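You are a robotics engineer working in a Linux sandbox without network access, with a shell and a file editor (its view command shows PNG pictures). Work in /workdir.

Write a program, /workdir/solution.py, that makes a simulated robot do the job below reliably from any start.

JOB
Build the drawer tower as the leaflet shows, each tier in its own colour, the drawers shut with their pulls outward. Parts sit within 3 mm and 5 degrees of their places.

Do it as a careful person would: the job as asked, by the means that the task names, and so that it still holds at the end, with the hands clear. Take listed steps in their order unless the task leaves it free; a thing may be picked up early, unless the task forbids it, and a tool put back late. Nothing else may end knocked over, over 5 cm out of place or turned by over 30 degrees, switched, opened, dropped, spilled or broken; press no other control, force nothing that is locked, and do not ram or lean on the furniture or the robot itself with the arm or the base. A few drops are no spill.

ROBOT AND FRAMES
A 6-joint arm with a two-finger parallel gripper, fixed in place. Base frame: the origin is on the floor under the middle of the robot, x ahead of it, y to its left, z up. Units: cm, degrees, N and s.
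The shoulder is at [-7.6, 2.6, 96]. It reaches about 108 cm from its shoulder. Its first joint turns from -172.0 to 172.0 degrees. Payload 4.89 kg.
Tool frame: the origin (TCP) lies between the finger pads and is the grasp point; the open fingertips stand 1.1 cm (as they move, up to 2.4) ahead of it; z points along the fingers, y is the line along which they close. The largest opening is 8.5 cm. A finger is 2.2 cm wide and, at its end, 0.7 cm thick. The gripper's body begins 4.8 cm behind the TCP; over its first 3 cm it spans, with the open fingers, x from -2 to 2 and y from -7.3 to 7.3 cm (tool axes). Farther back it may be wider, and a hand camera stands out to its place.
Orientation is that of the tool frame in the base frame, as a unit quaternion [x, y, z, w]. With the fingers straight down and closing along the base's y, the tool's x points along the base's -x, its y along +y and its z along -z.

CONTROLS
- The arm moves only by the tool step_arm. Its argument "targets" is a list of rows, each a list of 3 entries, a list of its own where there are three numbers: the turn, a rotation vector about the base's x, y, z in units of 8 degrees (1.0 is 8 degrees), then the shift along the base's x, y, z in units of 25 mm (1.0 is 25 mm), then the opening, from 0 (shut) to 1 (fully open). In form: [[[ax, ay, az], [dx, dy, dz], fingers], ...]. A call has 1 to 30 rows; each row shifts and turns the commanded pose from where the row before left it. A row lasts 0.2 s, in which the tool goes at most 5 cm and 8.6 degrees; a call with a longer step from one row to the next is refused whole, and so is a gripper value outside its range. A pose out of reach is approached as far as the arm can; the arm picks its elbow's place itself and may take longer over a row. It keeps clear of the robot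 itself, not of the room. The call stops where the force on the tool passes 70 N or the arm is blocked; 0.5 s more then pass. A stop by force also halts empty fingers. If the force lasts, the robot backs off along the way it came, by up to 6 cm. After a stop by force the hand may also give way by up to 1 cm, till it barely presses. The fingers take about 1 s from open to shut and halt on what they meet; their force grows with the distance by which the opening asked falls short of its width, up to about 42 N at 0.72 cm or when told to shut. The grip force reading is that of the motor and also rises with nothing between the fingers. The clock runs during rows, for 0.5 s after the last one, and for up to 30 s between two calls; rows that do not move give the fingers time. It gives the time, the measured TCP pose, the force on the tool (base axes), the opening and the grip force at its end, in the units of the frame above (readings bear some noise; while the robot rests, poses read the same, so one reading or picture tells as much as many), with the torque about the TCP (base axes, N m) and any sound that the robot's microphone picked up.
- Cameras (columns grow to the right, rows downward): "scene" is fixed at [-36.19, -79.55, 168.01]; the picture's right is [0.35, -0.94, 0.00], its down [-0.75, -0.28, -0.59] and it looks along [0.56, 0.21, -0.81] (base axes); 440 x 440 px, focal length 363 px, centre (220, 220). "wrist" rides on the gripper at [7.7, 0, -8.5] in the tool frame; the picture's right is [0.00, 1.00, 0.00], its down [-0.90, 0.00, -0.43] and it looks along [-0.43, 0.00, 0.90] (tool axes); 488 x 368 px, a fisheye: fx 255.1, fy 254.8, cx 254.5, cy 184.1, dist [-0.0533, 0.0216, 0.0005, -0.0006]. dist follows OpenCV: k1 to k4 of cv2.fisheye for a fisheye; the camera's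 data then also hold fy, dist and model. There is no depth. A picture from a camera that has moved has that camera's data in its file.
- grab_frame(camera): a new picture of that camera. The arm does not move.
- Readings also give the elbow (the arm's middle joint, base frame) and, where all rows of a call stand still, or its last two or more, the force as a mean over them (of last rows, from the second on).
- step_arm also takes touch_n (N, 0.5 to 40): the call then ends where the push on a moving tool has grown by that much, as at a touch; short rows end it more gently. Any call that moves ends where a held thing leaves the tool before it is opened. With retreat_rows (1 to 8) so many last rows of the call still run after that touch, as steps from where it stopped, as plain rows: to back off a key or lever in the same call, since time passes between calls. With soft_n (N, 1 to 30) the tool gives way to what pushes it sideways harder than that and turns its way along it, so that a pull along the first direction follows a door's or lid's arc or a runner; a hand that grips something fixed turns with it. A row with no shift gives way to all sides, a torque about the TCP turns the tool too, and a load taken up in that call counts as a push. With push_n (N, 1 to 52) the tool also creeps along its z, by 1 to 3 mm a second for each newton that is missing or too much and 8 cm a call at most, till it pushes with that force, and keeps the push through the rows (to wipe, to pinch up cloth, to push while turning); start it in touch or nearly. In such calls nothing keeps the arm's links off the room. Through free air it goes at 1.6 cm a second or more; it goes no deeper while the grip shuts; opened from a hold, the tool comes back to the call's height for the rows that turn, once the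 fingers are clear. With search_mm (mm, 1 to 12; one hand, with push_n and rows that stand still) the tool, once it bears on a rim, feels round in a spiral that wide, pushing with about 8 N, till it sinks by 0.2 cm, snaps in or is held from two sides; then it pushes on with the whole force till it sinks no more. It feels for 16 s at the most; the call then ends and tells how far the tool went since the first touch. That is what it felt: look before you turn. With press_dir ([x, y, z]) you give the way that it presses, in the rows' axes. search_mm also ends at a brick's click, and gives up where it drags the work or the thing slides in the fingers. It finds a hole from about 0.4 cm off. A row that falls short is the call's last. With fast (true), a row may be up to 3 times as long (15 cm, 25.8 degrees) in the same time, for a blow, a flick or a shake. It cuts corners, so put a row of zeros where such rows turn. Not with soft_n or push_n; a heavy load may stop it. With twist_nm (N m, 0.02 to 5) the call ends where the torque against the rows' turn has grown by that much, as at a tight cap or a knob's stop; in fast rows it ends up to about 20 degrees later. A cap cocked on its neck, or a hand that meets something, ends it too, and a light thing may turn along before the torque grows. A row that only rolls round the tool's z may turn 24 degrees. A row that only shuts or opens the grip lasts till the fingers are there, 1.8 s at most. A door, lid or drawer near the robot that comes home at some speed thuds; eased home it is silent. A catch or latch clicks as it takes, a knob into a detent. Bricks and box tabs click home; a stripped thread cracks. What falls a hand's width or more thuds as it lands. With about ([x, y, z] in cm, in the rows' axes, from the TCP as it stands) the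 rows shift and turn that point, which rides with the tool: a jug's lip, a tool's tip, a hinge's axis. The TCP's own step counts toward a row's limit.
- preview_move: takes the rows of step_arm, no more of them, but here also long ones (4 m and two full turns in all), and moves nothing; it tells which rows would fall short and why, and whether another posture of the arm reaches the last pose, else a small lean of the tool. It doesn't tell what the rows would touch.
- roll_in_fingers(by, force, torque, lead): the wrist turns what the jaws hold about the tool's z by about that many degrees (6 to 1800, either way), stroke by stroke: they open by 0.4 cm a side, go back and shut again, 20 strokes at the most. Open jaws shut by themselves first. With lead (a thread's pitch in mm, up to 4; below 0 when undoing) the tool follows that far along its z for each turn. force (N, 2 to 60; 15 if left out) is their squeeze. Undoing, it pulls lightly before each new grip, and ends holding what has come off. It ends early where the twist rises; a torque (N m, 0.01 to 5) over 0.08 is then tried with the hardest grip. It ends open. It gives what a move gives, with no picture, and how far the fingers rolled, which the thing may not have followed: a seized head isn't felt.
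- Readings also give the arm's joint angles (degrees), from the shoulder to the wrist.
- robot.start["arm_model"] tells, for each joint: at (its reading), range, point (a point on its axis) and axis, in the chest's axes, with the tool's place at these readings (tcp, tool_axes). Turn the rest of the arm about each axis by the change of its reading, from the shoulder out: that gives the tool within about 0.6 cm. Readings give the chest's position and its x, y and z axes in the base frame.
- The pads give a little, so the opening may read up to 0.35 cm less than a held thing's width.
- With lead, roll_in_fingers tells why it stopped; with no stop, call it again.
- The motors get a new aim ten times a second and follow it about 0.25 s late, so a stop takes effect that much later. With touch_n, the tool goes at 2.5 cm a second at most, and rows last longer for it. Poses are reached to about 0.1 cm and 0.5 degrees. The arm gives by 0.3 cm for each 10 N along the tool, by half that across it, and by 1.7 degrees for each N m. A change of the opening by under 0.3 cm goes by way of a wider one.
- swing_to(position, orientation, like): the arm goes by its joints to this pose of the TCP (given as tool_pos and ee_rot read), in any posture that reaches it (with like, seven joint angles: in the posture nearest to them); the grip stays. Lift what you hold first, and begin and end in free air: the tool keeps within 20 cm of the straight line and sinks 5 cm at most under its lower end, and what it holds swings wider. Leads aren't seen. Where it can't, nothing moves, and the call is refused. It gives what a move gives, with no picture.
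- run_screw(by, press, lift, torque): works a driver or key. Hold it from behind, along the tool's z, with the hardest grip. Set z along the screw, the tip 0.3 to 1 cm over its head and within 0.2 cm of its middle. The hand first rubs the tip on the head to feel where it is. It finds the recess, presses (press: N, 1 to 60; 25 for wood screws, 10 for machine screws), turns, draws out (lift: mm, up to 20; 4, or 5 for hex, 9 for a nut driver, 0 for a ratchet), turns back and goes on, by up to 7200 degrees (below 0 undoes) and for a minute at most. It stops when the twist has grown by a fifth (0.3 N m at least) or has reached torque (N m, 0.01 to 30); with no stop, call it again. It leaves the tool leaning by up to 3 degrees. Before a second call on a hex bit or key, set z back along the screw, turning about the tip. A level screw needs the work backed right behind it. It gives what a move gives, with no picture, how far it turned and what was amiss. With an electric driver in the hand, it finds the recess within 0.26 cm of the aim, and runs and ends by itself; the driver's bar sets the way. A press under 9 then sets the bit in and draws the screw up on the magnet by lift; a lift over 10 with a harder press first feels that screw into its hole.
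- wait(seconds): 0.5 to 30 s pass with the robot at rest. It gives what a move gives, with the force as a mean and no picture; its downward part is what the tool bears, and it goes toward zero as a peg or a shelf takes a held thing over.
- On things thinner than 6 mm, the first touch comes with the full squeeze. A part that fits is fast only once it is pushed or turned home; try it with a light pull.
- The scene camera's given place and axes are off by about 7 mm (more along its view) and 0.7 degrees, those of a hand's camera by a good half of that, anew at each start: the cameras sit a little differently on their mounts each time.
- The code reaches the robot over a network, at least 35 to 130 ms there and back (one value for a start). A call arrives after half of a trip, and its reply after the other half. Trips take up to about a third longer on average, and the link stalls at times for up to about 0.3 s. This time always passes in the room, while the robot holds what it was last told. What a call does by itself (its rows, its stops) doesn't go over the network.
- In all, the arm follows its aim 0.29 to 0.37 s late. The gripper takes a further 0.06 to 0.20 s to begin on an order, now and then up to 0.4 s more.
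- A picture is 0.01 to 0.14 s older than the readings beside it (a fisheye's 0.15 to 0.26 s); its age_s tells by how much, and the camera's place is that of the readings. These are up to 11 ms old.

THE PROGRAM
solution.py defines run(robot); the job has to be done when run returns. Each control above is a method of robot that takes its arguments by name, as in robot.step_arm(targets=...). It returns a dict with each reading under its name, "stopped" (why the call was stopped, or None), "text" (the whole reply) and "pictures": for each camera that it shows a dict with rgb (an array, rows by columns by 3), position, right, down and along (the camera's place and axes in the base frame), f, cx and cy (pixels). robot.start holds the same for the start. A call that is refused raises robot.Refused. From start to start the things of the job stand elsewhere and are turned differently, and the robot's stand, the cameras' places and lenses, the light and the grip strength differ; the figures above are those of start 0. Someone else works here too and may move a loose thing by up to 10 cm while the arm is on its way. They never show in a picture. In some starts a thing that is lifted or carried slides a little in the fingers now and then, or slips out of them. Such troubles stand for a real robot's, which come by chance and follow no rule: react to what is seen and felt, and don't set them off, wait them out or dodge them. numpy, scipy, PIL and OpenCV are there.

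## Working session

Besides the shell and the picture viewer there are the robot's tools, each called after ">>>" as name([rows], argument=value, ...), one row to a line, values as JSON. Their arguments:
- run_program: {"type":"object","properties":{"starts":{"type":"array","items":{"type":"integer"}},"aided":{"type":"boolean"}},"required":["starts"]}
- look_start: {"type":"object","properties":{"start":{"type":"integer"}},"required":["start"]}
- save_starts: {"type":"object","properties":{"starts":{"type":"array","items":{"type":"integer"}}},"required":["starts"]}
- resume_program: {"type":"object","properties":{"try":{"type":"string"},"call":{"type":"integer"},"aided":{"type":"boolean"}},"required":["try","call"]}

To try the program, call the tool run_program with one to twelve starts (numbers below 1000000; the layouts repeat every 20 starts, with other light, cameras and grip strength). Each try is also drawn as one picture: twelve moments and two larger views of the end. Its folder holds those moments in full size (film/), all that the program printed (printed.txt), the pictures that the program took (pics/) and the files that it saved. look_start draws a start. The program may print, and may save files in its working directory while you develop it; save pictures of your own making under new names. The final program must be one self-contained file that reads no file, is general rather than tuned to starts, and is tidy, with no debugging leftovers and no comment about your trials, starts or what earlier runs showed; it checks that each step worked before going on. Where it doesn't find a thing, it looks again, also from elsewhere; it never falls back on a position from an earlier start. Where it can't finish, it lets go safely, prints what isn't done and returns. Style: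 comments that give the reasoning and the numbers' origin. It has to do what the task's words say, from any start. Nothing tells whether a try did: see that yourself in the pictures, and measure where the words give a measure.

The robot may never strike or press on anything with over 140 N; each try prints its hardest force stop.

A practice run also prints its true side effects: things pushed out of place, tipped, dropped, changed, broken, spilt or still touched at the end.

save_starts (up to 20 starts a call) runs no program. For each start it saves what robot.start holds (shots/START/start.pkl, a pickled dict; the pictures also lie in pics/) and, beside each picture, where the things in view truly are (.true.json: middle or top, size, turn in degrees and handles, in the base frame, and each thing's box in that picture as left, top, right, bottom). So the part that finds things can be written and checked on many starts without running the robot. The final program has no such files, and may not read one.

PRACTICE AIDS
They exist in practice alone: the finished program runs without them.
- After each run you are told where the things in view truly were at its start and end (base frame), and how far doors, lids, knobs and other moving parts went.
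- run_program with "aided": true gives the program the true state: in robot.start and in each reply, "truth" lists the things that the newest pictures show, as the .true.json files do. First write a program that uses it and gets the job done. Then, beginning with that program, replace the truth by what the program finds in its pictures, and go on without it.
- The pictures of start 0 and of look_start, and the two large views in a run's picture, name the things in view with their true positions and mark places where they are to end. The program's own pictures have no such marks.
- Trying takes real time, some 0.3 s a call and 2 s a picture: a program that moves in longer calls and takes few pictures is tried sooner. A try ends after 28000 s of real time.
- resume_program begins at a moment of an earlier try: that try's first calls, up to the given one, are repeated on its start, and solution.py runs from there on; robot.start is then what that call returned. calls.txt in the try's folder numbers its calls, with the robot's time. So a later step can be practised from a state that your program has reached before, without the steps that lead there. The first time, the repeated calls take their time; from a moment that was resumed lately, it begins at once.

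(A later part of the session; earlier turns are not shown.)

```bash
cd /workdir; cat src/55_paths.py src/60_arm.py src/65_grips.py
```

```text
# ---------------------------------------------------------------------------
# Keeping clear.
# ---------------------------------------------------------------------------

def clearance(balls, parts, enough=3.0):
    """The least distance of the balls from the parts, told exactly only below `enough`."""
    least = enough
    low, high = (balls[:, :3] - balls[:, 3:]).min(0), (balls[:, :3] + balls[:, 3:]).max(0)
    for part in parts:
        corners = carry(part.pose, part.shape.corners)
        if max((corners.min(0) - high).max(), (low - corners.max(0)).max()) > least:
            continue
        local = carry(inverse(part.pose), balls[:, :3])
        near = box_distance(local, part.shape.outline) - balls[:, 3] < least
        if near.any():
            least = min(least, (box_distance(local[near], part.shape.boxes) - balls[near, 3]).min())
    return least


class Paths:
    """Plans the hand's ways among the things that are known to stand on the table."""

    SHELF = 133.0       # a wall shelf with a lamp hangs over the table's back, from 133.5 up ...
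    SHELF_FROM = 70.0   # ... and from 71 cm off the robot's hub on
    CRUISE = TABLE + 7.5    # clear of any loose part, wherever it may have been put

    def __init__(self, kinematics):
        self.kinematics = kinematics

    def room(self, tool, gap, things, load=None, joints=None, enough=3.0):
        """How far the arm, the hand and its load (balls in the tool frame) stay from everything."""
        joints = self.kinematics.joints(tool) if joints is None else joints
        if joints is None:
            return -np.inf
        links = self.kinematics.link_balls(joints)
        outward = np.linalg.norm(links[:, :2] - self.kinematics.hub[:2], axis=1)
        shelf = (np.maximum(self.SHELF_FROM - outward, self.SHELF - links[:, 2]) - links[:, 3]).min()
        hand = carry_balls(tool, hand_balls(round(gap, 1)))
        least = min(enough, shelf, (hand[:, 2] - hand[:, 3]).min() - TABLE, (links[:, 2] - links[:, 3]).min() - TABLE - 6)
        least = clearance(hand, things, clearance(links, things, least))
        return least if load is None else clearance(carry_balls(tool, load), things, least)

    def lowest(self, tool, gap, load):
        balls = carry_balls(tool, np.vstack([hand_balls(round(gap, 1)), np.zeros((0, 4)) if load is None else load]))
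        return (balls[:, 2] - balls[:, 3]).min()

    def through(self, corners):
        """Straight legs from corner to corner, with a pose every 1.5 cm."""
        return [[blend(a, b, share) for share in np.linspace(0, 1, int(length(between(a, b)[:3]) / 1.5) + 2)[1:]]
                for a, b in zip(corners, corners[1:]) if length(between(a, b)) > 0.01]

    def legs(self, begin, joints, end, gap, things, load=None):
        """Up, across by the joints, and down: the lowest such way that is clear. None if there is none.

        Far out the arm is stretched, under the shelf or beside the leaflet, so there it also draws back or aside.
        """
        def clear(poses, margin):
            return all(self.room(pose, gap, things, load, enough=margin) >= margin for pose in poses)

        def exits(pose, known=None):
            margin = min(0.5, self.room(pose, gap, things, load, known) - 0.1)
            inward = turn(z=self.kinematics.polar(pose[:3, 3])[1] + 180)
            for rise, back, aside in [*itertools.product((0, 2, 4, 7, 10, 14, 19, -9), (0, 8, 18), [0]),
                                      *itertools.product((4, 7, 10), [4], (-5, 5))]:
                top = shift(*carry(inward, [back, aside, rise])) @ pose
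                q = known if known is not None and rise + back == 0 else self.kinematics.joints(top)
                if q is not None and self.lowest(top, gap, load) >= self.CRUISE and self.room(top, gap, things, load, q, 1.0) >= 1.0:
                    lifted = shift(z=max(0, self.CRUISE - self.lowest(pose, gap, load))) @ pose
                    for corners in ([pose, lifted, top], [pose, top]) if back else ([pose, top],):
                        if clear(sum(self.through(corners), []), margin):
                            yield abs(rise) + 1.5 * back + 3 * abs(aside), corners, q
                            break

        if self.room(end, gap, things, load) < 0.2:
            return None
        pairs = sorted(itertools.product(exits(begin, joints), list(exits(end))), key=lambda p: p[0][0] + p[1][0])
        for (_, up, first), (_, down, last) in pairs:
            # At arm's length, a degree of the first joints is about 1.5 cm; the last one moves little.
            count = int((np.abs(last - first) * [1, 1, 1, 0.4, 0.4, 0.25]).max() / 1.2) + 2
            shares = np.linspace(0, 1, count + 1)[1:]
            path = [first + (last - first) * share for share in shares]
            # The arm lags and sways in mid-way, so it gets more room there.
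            margins = np.minimum(2.0, 0.9 + 0.4 * count * np.minimum(shares, 1 - shares))
            order = np.argsort(np.arange(count) % 5, kind="stable")
            if all(self.room(self.kinematics.tool(path[i]), gap, things, load, path[i], margins[i]) >= margins[i]
                   for i in order):
                return [*self.through(up), [self.kinematics.tool(q) for q in path], *self.through(down[::-1])]
        return None

    def route(self, begin, joints, end, gap, things, load=None):
        """The legs of the direct way or else of one by the robot's side, where there is height to pass the tower."""
        legs = self.legs(begin, joints, end, gap, things, load)
        if legs or self.room(end, gap, things, load) < 0.2:
            return legs

        def inward(pose):
            bearing = self.kinematics.polar(pose[:3, 3])[1]
            return [shift(*self.kinematics.spot(radius, bearing + aside, height)) @ pointing(bearing)
                    for aside, radius, height in itertools.product((0, 10), (48, 56), (104, 97, 91))]

        first = next(filter(None, (self.legs(begin, joints, via, gap, things, load) for via in inward(begin))), None)
        via = next((via for via in inward(end) if self.legs(via, None, end, gap, things, load)), None)
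        across = first and via is not None and self.legs(first[-1][-1], None, via, gap, things, load)
        return across and first + across + self.legs(via, None, end, gap, things, load) or None


# ---------------------------------------------------------------------------
# Moving the arm.
# ---------------------------------------------------------------------------

class Arm:
    """Keeps the commanded pose (the rows are relative to it) and the last readings."""

    def __init__(self, robot):
        self.robot, self.kinematics, self.mount = robot, Kinematics(robot.start), np.eye(4)
        self.opening, self.offset = min(WIDEST, robot.start["finger_gap"]), np.zeros(3)
        self.holding = 0.0      # the width of what the fingers hold
        self.read(robot.start)
        self.aim = self.pose

    def read(self, reply):
        self.reply, self.gap = reply, reply["finger_gap"]
        self.stopped = reply["stopped"] or ("is out of reach" if "out of reach" in reply["text"] else None)
        self.pose = shift(*(reply["tool_pos"] + self.offset))
        self.pose[:3, :3] = Rotation.from_quat(reply["ee_rot"]).as_matrix()
        self.joints = np.delete(reply["joint angles"], 2)
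        self.force = np.array(reply.get("mean force") or reply["force"])
        if self.stopped:
            self.aim = self.pose
        log("  SOUND", reply["sound"]) if reply.get("sound") else None
        if self.holding and (self.gap < self.holding / 2 or "left the tool" in (self.stopped or "")):
            self.holding = 0.0
            log("  LOST", self.pose[:3, 3], self.gap, self.stopped)
            raise Trouble("a part slipped out of the fingers")

    def follow(self, poses, rest=0, **options):
        """One row to each pose, then `rest` rows standing still. False if the touch asked for ended them."""
        poses = [*poses, *[poses[-1] if poses else self.aim] * rest]
        for first in range(0, len(poses), 30):
            rows = []
            for pose in poses[first:first + 30]:
                step, self.aim = between(self.aim, pose), pose
                rows.append([list(step[3:] / 8), list(step[:3] / 2.5), self.opening / WIDEST])
            self.read(self.robot.step_arm(targets=rows, **options))
            if self.stopped and "as much as was asked" not in self.stopped:
                raise Trouble(f"the arm {self.stopped}")
            if self.stopped:
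                return False
        return True

    def line(self, goal, stride=3.0, rest=0, **options):
        """Straight to the goal, `stride` cm a row at most."""
        step = between(self.aim, goal)
        count = max(1, int(np.ceil(max(length(step[:3]) / stride, length(step[3:]) / 7))))
        return self.follow([blend(self.aim, goal, (i + 1) / count) for i in range(count)], rest, **options)

    def along(self, legs, rest=0):
        """Follow legs of closely spaced poses, speeding up and slowing down gently on each."""
        rows = [self.aim]
        for leg in legs:
            path = [rows[-1], *leg]
            steps = np.array([between(a, b) for a, b in zip(path, path[1:])])
            cost = np.maximum(np.linalg.norm(steps[:, :3], axis=1) / 4.2, np.linalg.norm(steps[:, 3:], axis=1) / 7.5)
            marks = np.r_[0, np.cumsum(cost + 1e-9)]
            pace = np.r_[0.3, 0.7, np.ones(max(0, int(np.ceil(marks[-1] - 2)))), 0.7, 0.3]
            index = np.interp(np.cumsum(pace) / pace.sum() * marks[-1], marks, range(len(path)))
            low = np.minimum(index.astype(int), len(path) - 2)
            rows += [blend(path[i], path[i + 1], at - i) for i, at in zip(low, index)]
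        return self.follow(rows[1:], rest)

    def settle(self, goal, within=0.05, upright=0.25):
        """The joints stick and slip by about 1 mm, so correct by the readings until the tool is there."""
        for _ in range(6):
            error = between(self.pose, goal)
            if length(error[:2]) < within and abs(error[2]) < upright and length(error[3:]) < 0.3:
                return
            self.line(nudged(self.aim, 0.8 * error), rest=1)

    def set_fingers(self, gap):
        self.opening, self.holding = float(np.clip(gap, 0, WIDEST)), 0.0
        self.follow([], 1)

    def look(self):
        picture = self.robot.grab_frame(camera="wrist")["pictures"]["wrist"]
        return View(picture, self.mount, self.pose, self.gap)

    def agree_with_camera(self, views):
        """The tool's readings are some 0.4 mm off the camera's; views with different headings tell how."""
        slopes = np.vstack([np.c_[view.tool[:2, :3], np.eye(2)] for view in views])
        gaps = np.concatenate([view.given[:2, 3] - view.tool[:2, 3] for view in views])
        self.offset[:2] = np.linalg.lstsq(slopes, gaps, rcond=None)[0][3:].clip(-0.15, 0.15)

    def overview(self):
        return View(self.robot.grab_frame(camera="scene")["pictures"]["scene"], np.eye(4))

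    def unfold(self, bearing):
        """From wherever the arm starts, bring it into the posture of Kinematics, high over the table's near edge."""
        goal = self.kinematics.joints(shift(*self.kinematics.spot(50, bearing, 106)) @ pointing(bearing))
        if self.joints[1] < -45:
            self.swing_over()
        self.along([[self.kinematics.tool(q) for q in np.linspace(self.joints, goal, 40)[1:]]], rest=1)

    def swing_over(self):
        """Bent over backward, the arm lies beside the robot's mast, which stands at (-8.5, -18).

        With the first joint at 10 degrees the mast is 15 cm off the arm's free side. There the upper arm
        rises with the hand hanging down. Short swings keep to that way.
        """
        corners = [self.joints, (10, *self.joints[1:5], 0), (10, -30, 80, 50, 90, 0), (10, 0, 95, 95, 90, 0)]
        for begin, end in zip(corners, corners[1:]):
            for q in np.linspace(begin, end, int(np.abs(np.subtract(end, begin))[:3].max() / 45) + 2)[1:]:
                pose = self.kinematics.tool(q)
                self.read(self.robot.swing_to(position=list(pose[:3, 3]), like=list(np.insert(q, 2, 0)),
                                              orientation=list(Rotation.from_matrix(pose[:3, :3]).as_quat())))
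                self.aim = self.pose
                log("swing", q, self.joints, self.stopped, self.reply["time"])
                if np.abs(self.joints - q).max() > 20:
                    raise Trouble("the arm did not swing over")
# ---------------------------------------------------------------------------
# Where the parts belong, and where they can be held.
# ---------------------------------------------------------------------------

def floor_of(tier):
    """Height above the table of the surface on which tier 0, 1, 2 or the top's load (3) stands."""
    return FEET + tier * TIER + PLATE


DRAWER_Y = -0.15    # shut, as the leaflet's view from above shows it: 1 mm short of the back wall
SMALL_X = 3.1       # midway between the deck's middle rib and a side

WIDE_PLACE = shift(0, DRAWER_Y, floor_of(0))

# The leaflet's steps 1 to 11: kind, colour and place in the tower's frame.
STEPS = [
    ("base", "pink", shift(z=FEET)),
    *[("side", "pink", shift(x, 0, floor_of(0))) for x in (-SIDE_X, SIDE_X)],
    ("wide drawer", "pink", WIDE_PLACE),
    *[("divider", "yellow", shift(x, DRAWER_Y, floor_of(0) + 0.28)) for x in (-GROOVE_X, GROOVE_X)],
    ("deck", "white", shift(z=FEET + TIER)),
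    *[("side", "white", shift(x, 0, floor_of(1))) for x in (-SIDE_X, SIDE_X)],
    ("deck", "blue", shift(z=FEET + 2 * TIER)),
    *[("side", "blue", shift(x, 0, floor_of(2))) for x in (-SIDE_X, SIDE_X)],
    ("top", "blue", shift(z=FEET + 3 * TIER)),
    *[("small drawer", colour, shift(x, DRAWER_Y, floor_of(tier)))
      for tier, colour in ((1, "white"), (2, "blue")) for x in (-SMALL_X, SMALL_X)],
    ("cup", "pink", shift(3.265, 2.09, floor_of(3))),
]

# For each kind: the lowest point that the fingertips may reach (x, y, z), the axis along which the
# fingers close, the width between them, and a cost for being off balance.
BACK_WALL = [(x, 4.815, 1.9, "y", 0.37, abs(x) / 2) for x in (0, -3, 3)]
HOLDS = {
    "base": BACK_WALL,
    "deck": BACK_WALL,
    "top": [(0.86, 1.25, 0.9, "x", 0.34, 0), (0.86, -1.85, 0.9, "x", 0.34, 0.3), (2.9, -0.29, 0.9, "y", 0.34, 0.8),
            (-1.3, 4.455, 0.9, "y", 0.31, 2), (-1.3, -4.455, 0.9, "y", 0.31, 2)],
    "side": [(0, y, 1.8, "x", 0.87, abs(y) / 2) for y in (0, -2.5, 2.5)],
    "divider": [(0, y, 2.25, "x", 0.3, abs(y)) for y in (0, -2, 2)],
    "wide drawer": [(0, -4.54, 2.87, "y", 0.25, 0), (-3.9, -4.54, 2.0, "y", 0.25, 2), (3.9, -4.54, 2.0, "y", 0.25, 2),
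                    (0, 4.54, 2.0, "y", 0.25, 0), (-5.84, 0, 2.0, "x", 0.25, 1), (5.84, 0, 2.0, "x", 0.25, 1)],
    # The higher hold passes over a tray's rim.
    "small drawer": [(0, y, z, "x", 5.8, abs(y) / 6 + 2 * (z - 1.3)) for y in (0, -3.2, 3.2) for z in (1.3, 1.9)]
                    + [(0, 4.54, 2.0, "y", 0.25, 2), (0, -4.54, 2.87, "y", 0.25, 2.5),
                       (-2.755, 0, 2.0, "x", 0.25, 1.5), (2.755, 0, 2.0, "x", 0.25, 1.5)],
    "cup": [(0, 0, 3.2, axis, 4.2, 0) for axis in "xy"],
}

PEEP = 5.0      # gap through which the camera sees a part between the fingers
BALANCED = 4.1  # a drawer that stands out less than this has its weight on the deck
HEADROOM = 7.0  # the hand rises so far to come clear of a side
LET_GO = 1.0    # how much wider than a part the fingers open to leave it
# How far a part must rise to be out of its rack, and how far it sinks into its place in the tower.
LIFT = {"side": 6.5, "divider": 4.5, "base": 3, "deck": 3, "top": 3, "wide drawer": 3, "small drawer": 3, "cup": 3}
LEAD_IN = {"side": 0.7, "divider": 3.87, "deck": 0.7, "top": 0.7, "wide drawer": 4.6, "cup": 1.6}


class Grip:
    """The tool's pose in a part's frame, with the fingers' gap when holding and when passing it.

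    The hand leans only about the line along which the fingers close. Where that does not reach a far side,
    the fingers come askew by `tip` and so tip the side, as far as its tabs' play in the rack allows.
    """

    def __init__(self, hold, heading, lean, tip):
        x, y, z, _, self.width, cost = hold
        self.cost = cost + abs(lean) / 10 + abs(tip) / 2
        self.open = min(WIDEST, self.width + 1.6 + abs(tip) / 8)
        corner = 1.1 * abs(np.sin(np.radians(lean)))       # a leaning fingertip's corner dips
        # The tips move ahead as they close, so the shut fingers decide.
        self.tool = shift(x, y, z + corner) @ pointing(heading, lean) @ shift(z=-tip_ahead(self.width))
        self.taking = turn(y=tip) @ self.tool


@functools.cache
def grips_for(kind):
    """All grips, best first."""
    tips = range(-12, 13, 4) if kind == "side" else [0]
    return sorted((Grip(hold, (90 if hold[3] == "x" else 0) + side, lean, tip)
                   for hold in HOLDS[kind] for side in (0, 180) for lean in range(-50, 51, 10) for tip in tips),
                  key=lambda grip: grip.cost)
```

```bash
cd /workdir; cat src/70_surveyor.py src/75_planner.py
```

```text
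# ---------------------------------------------------------------------------
# Getting about and keeping track of the parts.
# ---------------------------------------------------------------------------

class Surveyor:
    def __init__(self, robot):
        self.robot, self.arm = robot, Arm(robot)
        self.kinematics, self.paths = self.arm.kinematics, Paths(self.arm.kinematics)
        self.leaflet, self.loose, self.built = None, [], []
        self.held = self.grip = self.held_view = None
        self.in_hand = self.as_taken = None     # the held part's pose in the tool frame, now and at first
        self.usual = 1.0        # how well its edges showed when it was taken
        self.slid = False       # the held part has moved in the fingers
        self.vacated = []       # where parts stood before
        self.failed = []        # the grips that have come to nothing in the present step
        self.survey, self.surveyed, self.sweeps = [], [], 0

    def things(self, *but):
        return [part for part in [self.leaflet, *self.loose, *self.built] if part is not None and part not in but]

    @property
    def tower(self):
        return self.built[0].pose @ shift(z=-FEET)

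    @property
    def ahead(self):
        """The bearing of the leaflet; the kit is laid out to both sides of it."""
        return self.kinematics.polar(self.leaflet.middle)[1]

    def load(self):
        return None if self.held is None else carry_balls(self.in_hand, self.held.shape.balls)

    def way_to(self, goal):
        return self.paths.route(self.arm.pose, self.arm.joints, goal, self.arm.gap, self.things(), self.load())

    def go(self, goal, legs=None):
        arm = self.arm
        legs = legs or self.way_to(goal)
        if legs is None:
            raise Trouble("there is no clear way for the arm")
        if length(between(arm.aim, arm.pose)[:3]) > 0.6:
            arm.aim = arm.pose
        # Down among the parts, one may stand where it is not known, so the last stretch is felt for.
        guarded = len(legs) > 1 and self.paths.lowest(goal, arm.gap, self.load()) < self.paths.CRUISE
        arm.along(legs[:-1] if guarded else legs, rest=0 if guarded else 2)
        if guarded and not arm.line(goal, 0.5, rest=1, touch_n=8):
            raise Trouble("the hand met something on its way")

    def look(self):
        if self.held is not None:
            self.held.pose = self.arm.pose @ self.in_hand
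        return self.arm.look()

    def look_at(self, spot, distance, turns, lean=0):
        """A picture of the spot, from the first of these headings (from straight out) that can be had."""
        bearing = self.kinematics.polar(spot)[1]
        for more, heading in itertools.product((0, 15, -15, 30, -30, 45), turns):
            # The picture is clear of the fingers round a ray that is 11 degrees off the tool's z.
            camera = shift(*spot) @ pointing(bearing + heading, lean + more) @ turn(y=-11) @ shift(z=-distance)
            goal = camera @ turn(y=11) @ shift(-7.7, 0, 8.5)
            if self.paths.room(goal, self.arm.gap if self.held else WIDEST, self.things(), self.load()) > 1.5:
                legs = self.way_to(goal)
                if legs:
                    self.go(goal, legs)
                    if not self.held and self.arm.opening < WIDEST:
                        self.arm.set_fingers(WIDEST)
                    return [self.look()]
        return []

    def face_tower(self, height, aside=0):
        """A picture of the tower's front at this height."""
        spot = carry(self.tower, [0, -3, height])
        heading, distance = wrap(yaw_of(self.tower) + 90 - self.kinematics.polar(spot)[1]), 31 if self.held else 26
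        # Between the robot and a near tower there may only be room to look from the side.
        views = (self.look_at(spot, distance, (heading + aside) * np.array([1, 0.5, 0]), 30)
                 or self.look_at(spot, distance + 4, heading + np.array([25, -25, 50, -50]) * (np.sign(aside) or 1), 30))
        if not views:
            raise Trouble("the tower's front cannot be looked at")
        return views

    # --- Finding ---

    def sweep(self):
        """Pictures along two arcs round the hub, each time from other places."""
        views, stagger = [], (0, 7, -5)[self.sweeps % 3]
        self.sweeps += 1
        for radius, height, lean, bearings in ((52, 103, 0, (30, 8, -14, -36)), (74, 97, 12, (-36, -14, 8, 30))):
            for bearing in np.add(bearings, self.ahead + stagger):
                # The first joint may not get that far, and the tower may stand in the way.
                for up, less in itertools.product((0, 6), (0, 4, 8, 12)):
                    goal = shift(*self.kinematics.spot(radius, bearing + less, height + up)) @ pointing(bearing, lean)
                    legs = self.way_to(goal) if self.paths.room(goal, WIDEST, self.things(), self.load()) > 2 else None
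                    if legs:
                        self.go(goal, legs)
                        views.append(self.look())
                        break
        if len(views) < 3:
            raise Trouble("the table cannot be looked over")
        return views

    def whole_chart(self, views, cell):
        return Chart(views, [self.kinematics.spot(r, self.ahead + b, 0) for r in (35, 110) for b in range(-55, 50, 5)], 2, cell)

    def missing(self, kind, colour, count):
        return count - sum((part.kind, part.colour) == (kind, colour) for part in [*self.things(), self.held] if part)

    def lacking(self):
        return [(kind, colour) for kind, colour, count in KIT if self.missing(kind, colour, count)]

    def rack_slots(self, kind):
        """The slots in which such parts stand or stood, and the next ones."""
        known = [part.pose for part in self.loose + self.vacated if part.kind == kind and in_rack(part)]
        slots = []
        for step, pose in itertools.product((0, 1, -1, 2, -2), known):
            slot = pose @ shift(step * RACKED[kind])
            if all(length((slot - other)[:3, 3]) > 1.5 for other in slots):
                slots.append(slot)
        return slots

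    def find_missing(self, chart, kit=KIT):
        for kind, colour, count in kit:
            while self.missing(kind, colour, count):
                # Racked parts hide each other and look like a tray's rim, so the first one found gives the rack.
                poses = (kind in RACKED and self.rack_slots(kind)) or likely_places(kind, colour, chart)
                found = confirm(kind, colour, 1 if kind in RACKED else self.missing(kind, colour, count),
                                poses, chart.views, self.things())
                self.loose += found
                if not found or kind not in RACKED:
                    break

    def calibrate_camera(self, views):
        """Seeing the same parts from all sides shows how the camera really sits on the hand."""
        target = min(self.loose, key=lambda part: abs(self.kinematics.polar(part.middle)[0] - 60))
        close = [view for distance, heading, lean in ((22, 0, 15), (27, -110, 0), (20, -60, -10), (20, 60, -10), (27, 110, 0))
                 for view in self.look_at(target.middle, distance, [heading, 0.7 * heading], lean)]
        for _ in range(3):
            for view in close:
                align(view, self.loose)
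            calibrate(self.loose, views + close, (4, 3, 2), 2)
        # The camera's height shows least well. But each part lies on the table or a tray, which ties it down.
        rises = np.linspace(-0.5, 0.5, 101)
        heights = np.array([underside(part) - TABLE for part in self.loose]) + rises[:, None]
        misfit = np.minimum(np.abs(heights), np.abs(heights - TRAY)).clip(0, 0.15).sum(1)
        rise = rises[(misfit + 0.2 * np.abs(rises)).argmin()]
        self.arm.mount[:3, 3] += rise * views[0].given[2, :3]
        for part in self.loose:
            part.pose = settled(part, nearest_views(part, views + close, 5), self.things(part)).pose
        calibrate(self.loose, views + close, (4, 3, 2, 2), 1e-3)
        # With the camera well placed, these views score 0.8 and more.
        if len(close) < 3 or min(support(self.loose, [view], []) for view in close) < 0.7:
            raise Trouble("the hand camera's pictures do not agree with each other")
        self.arm.agree_with_camera(views + close)
        log("mount", untwist(self.arm.mount), rise, self.arm.offset)
        return close

    def review(self, views):
        """Forget the loose parts that these fresh views should show but do not; returns them."""
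        gone = []
        for part in self.loose:
            showing = [view for view in views if shown(part, view, self.things(part)) > 0.6
                       and length(part.middle - view.camera[:3, 3]) < 40]
            if showing and not self.refit(part, nearest_views(part, showing, 2)):
                gone.append(part)
        self.loose = [part for part in self.loose if part not in gone]
        self.vacated += gone
        return gone

    def look_around(self, spot):
        """Take stock anew near this spot; a part may have been moved by up to 10 cm."""
        spot = np.r_[spot[:2], TABLE + 2]
        views = [view for turns in ([-50, -25], [0], [50, 25]) for view in self.look_at(spot, 31, turns)]
        self.review(views)
        self.find_missing(Chart(views, spot, 22, 0.3))
        log("around", spot, len(views), "lacking", self.lacking())
        return views

    def search(self):
        """Look for the missing parts: along the racks from near by, then over the whole table."""
        for kind in RACKED:
            slots = self.rack_slots(kind)
            if slots and any(lacked == kind for lacked, _ in self.lacking()):
                self.look_around(max((slot[:3, 3] for slot in slots[:6]), key=self.kinematics.polar))
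        if self.lacking():
            views = self.sweep()
            self.review(views)
            self.find_missing(self.whole_chart(views, 0.35))
        log("search: lacking", self.lacking())

    def find_leaflet(self):
        """If the arm hides the leaflet from the scene camera, it turns aside."""
        hub, begin = shift(*self.kinematics.hub), self.arm.pose
        for angle in (0, 30, -15):
            if angle:
                self.arm.line(hub @ turn(z=angle) @ inverse(hub) @ begin, rest=2)
            self.leaflet = find_leaflet([self.arm.overview()], self.kinematics.hub)
            if self.leaflet:
                return
        raise Trouble("the leaflet was not found")

    def take_stock(self):
        if self.leaflet is None:
            self.find_leaflet()
        if not self.sweeps:
            self.arm.unfold(self.ahead + 20)
        views, self.loose = self.sweep(), []
        for _ in range(2):      # the first parts found already show most of the camera's error
            if set(self.lacking()) & {entry[:2] for entry in KIT[:5]}:
                self.find_missing(self.whole_chart(views, 0.5), KIT[:5])
                calibrate(self.loose, views, (6, 5, 4, 3, 2), 2)
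        if len(self.loose) < 3:
            raise Trouble("too few of the large parts were found to check the camera by")
        close = self.calibrate_camera(views)
        for part in self.review(close):
            close += self.look_around(part.middle)
        self.survey = views + close
        self.find_missing(self.whole_chart(self.survey, 0.35))
        self.search()
        if self.lacking() and self.sweeps < 4:      # one part may have been taken for another, so begin anew once
            raise Trouble("no {1} {0} was found".format(*self.lacking()[0]))
        self.surveyed = [part.at(part.pose) for part in self.things()]

    # --- Measuring ---

    def refit(self, part, views, enough=BORNE_OUT):
        """Measure a resting part anew. False if it is no longer there."""
        others = self.things(part)
        trial = settled(part, views, others)
        trial.facing = part.facing
        face_about(trial, views, others)
        score = judge(trial, views, others)
        log("  refit", views[-1].id, part, round(score, 2), round(trial.facing, 1), between(part.pose, trial.pose))
        if score > enough:
            part.pose, part.facing = trial.pose, trial.facing
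        return score > enough

    def measure_held(self, resting=False):
        """Take a picture and see how the part lies in the fingers; returns the picture."""
        view, part, tool, others = self.look(), self.held, self.arm.pose, self.things()
        pads = tool @ shift(z=tip_ahead(self.grip.width) - 1)
        if part.kind in RACKED:
            part.pose = tool @ self.as_taken
            self.slid = track_edgewise(part, view, grip_frame(part, pads))
        elif resting:       # not lifted yet, so it is still level
            fit([part], [view], others, grip_frame(part, pads), (0.15, 0.1, 0.05, 0.3, 0.15, 0.5), (0.3, 0.15, 0, 0, 0, 0), (3, 2, 2))
            log("  taken", view.id, part, untwist(inverse(self.in_hand) @ inverse(tool) @ part.pose))
        else:
            track_held(part, view, others, grip_frame(part, pads), self.usual)
        score = support([part], [view], others)
        if score < 0.3:
            raise Trouble(f"the {part} is not seen in the fingers")
        self.in_hand, self.held_view, self.usual = inverse(tool) @ part.pose, view, score if resting else self.usual
        return view

    def measure_built(self, parts, riders, views):
        """Fit built parts as one; the riders, which include them, are moved along."""
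        held = [self.held] if self.held else []
        move(riders, np.eye(4), untwist(nudge_of(riders, views, self.things(*riders) + held)))
        others = self.things(*parts) + held
        trials = steady_fit(parts, views, others)
        score = support(trials, views, others)
        log("  track", views[0].id, parts[0], round(score, 2), untwist(inverse(parts[0].pose) @ trials[0].pose)[[0, 1, 5]])
        if score < 0.45:
            raise Trouble(f"the {parts[0]} is not seen where it was built")
        move(riders, np.eye(4), untwist(trials[0].pose @ inverse(parts[0].pose)))

    def tier_at(self, place):
        """The plates and sides round this place. Only they count, as each joint has a little play."""
        floor = self.tower[2, 3] + FEET + (place[2, 3] - 0.5) // TIER * TIER
        return [part for part in self.built
                if part.kind in ("base", "deck", "top", "side") and -0.3 < part.pose[2, 3] - floor < TIER + 0.3]

    def datum(self, kind, place, views=None):
        """The tower's frame as the parts show it on which this one is seated."""
        if views:
            self.measure_built(self.tier_at(place), self.built, views)
        if kind != "divider":
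            return self.tower
        inside = [part for part in self.built if part.kind in ("wide drawer", "divider")]
        if views:
            self.measure_built(inside, inside, views)
        return inside[0].pose @ inverse(WIDE_PLACE)


# ---------------------------------------------------------------------------
# Choosing grips and places.
# ---------------------------------------------------------------------------

class Planner(Surveyor):
    def free_line(self, pose, way, gap, things, margin=0.15):
        """Is there room for the hand at the pose and on the straight way from it?"""
        return all(self.paths.room(shift(*way * share) @ pose, gap, things, enough=margin) >= margin
                   for share in np.linspace(0, 1, int(length(way) / 1.2) + 2))

    def hover_over(self, part, grip):
        """The pose from which the part is looked at last: the fingertips are 3.5 cm above it."""
        grasp = part.pose @ grip.taking
        top = carry(part.pose, part.shape.corners)[:, 2].max()
        return shift(z=top + 3.5 - carry(grasp, [0, 0, tip_ahead(grip.width)])[2]) @ grasp

    def can_take(self, part, grip, things):
        grasp = part.pose @ grip.taking
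        if self.kinematics.joints(grasp) is None:
            return False
        hover = self.hover_over(part, grip)
        # The fingers' links have corners that the balls leave out, and must not brush the tower.
        swept = [carry_balls(blend(grasp, hover, share), hand_balls(round(grip.open, 1))) for share in np.linspace(0, 1, 7)]
        return (self.paths.room(hover, max(grip.open, PEEP), things) > 1.0
                and (part in self.built or clearance(np.vstack(swept), self.built) > 1.0)
                and self.free_line(grasp, hover[:3, 3] - grasp[:3, 3], grip.open, things, margin=0.3)
                and self.paths.room(grasp, grip.open, [part]) > 0.1)

    def can_lower(self, part, grip, goal, things):
        return self.free_line(goal @ grip.tool, np.array([0, 0, HEADROOM]), grip.width + LET_GO, things)

    def left_out(self, grip, goal, things):
        """How far a drawer must still stand out when the hand lets go; None if it would tip out then."""
        for out in (2.8, 3.3, 3.8):
            if self.free_line(goal @ shift(y=-out) @ grip.tool, -8 * goal[:3, 1], grip.width + LET_GO, things, 0.3):
                return out
        return None

    def can_build(self, part, grip, goal, things):
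        if part.kind == "small drawer":     # held across its front end, with the camera looking at the tower
            return (grip.width > 5 and grip.tool[1, 0] < 0 and grip.tool[1, 3] < -2
                    and self.left_out(grip, goal, things) is not None)
        return self.can_lower(part, grip, goal, things)

    def way_round(self, part, grip, goal, can_put, things):
        """The goal, or one alike, at which the part can be put with this grip; None if there is none."""
        ways = [way for way in (goal @ turn(z=yaw) for yaw in ALIKE.get(part.kind, [0]))
                if self.kinematics.joints(way @ grip.tool) is not None and can_put(part, grip, way, things)]
        # The wrist nearest to its middle has the camera on the robot's side.
        return min(ways, key=lambda way: abs(self.kinematics.joints(way @ grip.tool)[5]), default=None)

    def plan(self, parts, goal, can_put, but=(), also=()):
        """The best of the parts, a grip that serves both to take it and to put it at the goal, and that goal."""
        options = [(grip.cost + 1.5 * self.failed.count(grip) + self.kinematics.polar(part.middle)[0] / 100, part, grip)
                   for part in parts for grip in grips_for(part.kind)]
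        for _, part, grip in sorted(options, key=lambda option: option[0]):
            if self.kinematics.joints(part.pose @ grip.taking) is not None:
                things = [*self.things(part, *but), *also]
                way = self.way_round(part, grip, goal, can_put, things)
                if way is not None and self.can_take(part, grip, things):
                    return part, grip, way
        return None

    def open_places(self, part, cost_of, widest=180, farthest=86):
        """Poses in which the part would stand on a bare surface, clear of everything, cheapest first.

        They face the robot to within `widest` degrees. About 63 cm off the hub, the arm has most choice.
        """
        others = self.things(part)
        depth = bare_spots(self.survey, self.kinematics.spot(65, self.ahead, 0), 50, self.surveyed, [*self.vacated, part])
        radius, bearing, askew = (axis.ravel() for axis in np.meshgrid(
            np.arange(48, farthest, 1.5), self.ahead + np.arange(-42, 42, 1.2), np.arange(-widest, widest + 1, 15)))
        low, high = part.shape.low, part.shape.high
        outline = (np.linspace(low[0], high[0], 8)[:, None] + 1j * np.linspace(low[1], high[1], 6)).ravel()
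        middles = complex(*self.kinematics.hub[:2]) + radius * np.exp(1j * np.radians(bearing))
        yaws = bearing - 90 + askew
        points = middles[:, None] + outline * np.exp(1j * np.radians(yaws))[:, None]
        margin = depth(np.dstack([points.real, points.imag])).min(1)
        costs = (cost_of(np.c_[middles.real, middles.imag]) + np.abs(radius - 63) / 4 + np.abs(askew) / 12
                 - 1.5 * np.minimum(margin, 3))
        left = margin > 0.4
        while left.any():
            best = np.where(left, costs, np.inf).argmin()
            pose = shift(middles[best].real, middles[best].imag, TABLE) @ turn(z=yaws[best])
            balls = carry_balls(pose, part.shape.balls)
            left[best] = False
            if clearance(balls, others) > 1.5 and clearance(balls, [self.leaflet], 10) >= 10:
                log("place", left.sum(), round(costs[best], 1), radius[best], round(bearing[best]), askew[best], round(margin[best], 1))
                yield shift(z=TABLE - underside(part.at(pose))) @ pose
                left &= (np.abs(middles - middles[best]) > 2.5) | (np.abs(askew - askew[best]) > 15)

    @property
    def workplace(self):
        """Where the tower stands, or else would best stand."""
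        return self.tower[:2, 3] if self.built else self.kinematics.spot(63, self.ahead, 0)[:2]

    def resting_places(self, part):
        """Places to stand a part aside: where it or its like stood, or in the open but not near the tower."""
        former = [old.pose for old in self.vacated[::-1] if old.kind == part.kind and tilt_of(old.pose) < 3
                  and (in_rack(old) or part.kind not in RACKED) and not any(clash(old, thing, 0) for thing in self.things(part))]
        if part.kind in RACKED:
            return iter(former)

        def cost_of(spots):
            apart = np.minimum(25, np.linalg.norm(spots - self.workplace, axis=1))
            return np.linalg.norm(spots - part.middle[:2], axis=1) / 12 - apart / 2
        return itertools.chain(former[:1], itertools.islice(self.open_places(part, cost_of), 60))

    def tower_sites(self, base):
        """Places for the base: facing the robot, near where it lies and far from the parts that come last."""
        late = np.array([part.middle[:2] for part in self.loose if part.kind in ("small drawer", "cup")]).reshape(-1, 2)
        sides = sorted((part for part in self.loose if (part.kind, part.colour) == STEPS[1][:2]),
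                       key=lambda part: self.kinematics.polar(part.middle))

        def cost_of(spots):
            return (np.maximum(0, 22 - np.linalg.norm(spots[:, None] - late, axis=2)).sum(1) / 4
                    + np.maximum(0, np.linalg.norm(spots - base.middle[:2], axis=1) - 15) / 2)

        # Beyond 82 cm the arm could not lower the upper deck.
        sites = list(itertools.islice(self.open_places(base, cost_of, 30, 80), 40))
        # The first sides stand at the rack's far end, where few grips reach. Those grips must serve here too.
        yield from (site for site in sites if all(
            self.plan([side], site @ shift(z=-FEET) @ place, self.can_build, [base, *sides[:i]], [base.at(site)])
            for i, side in enumerate(sides) for _, _, place in STEPS[1:3]))
        yield from sites
```

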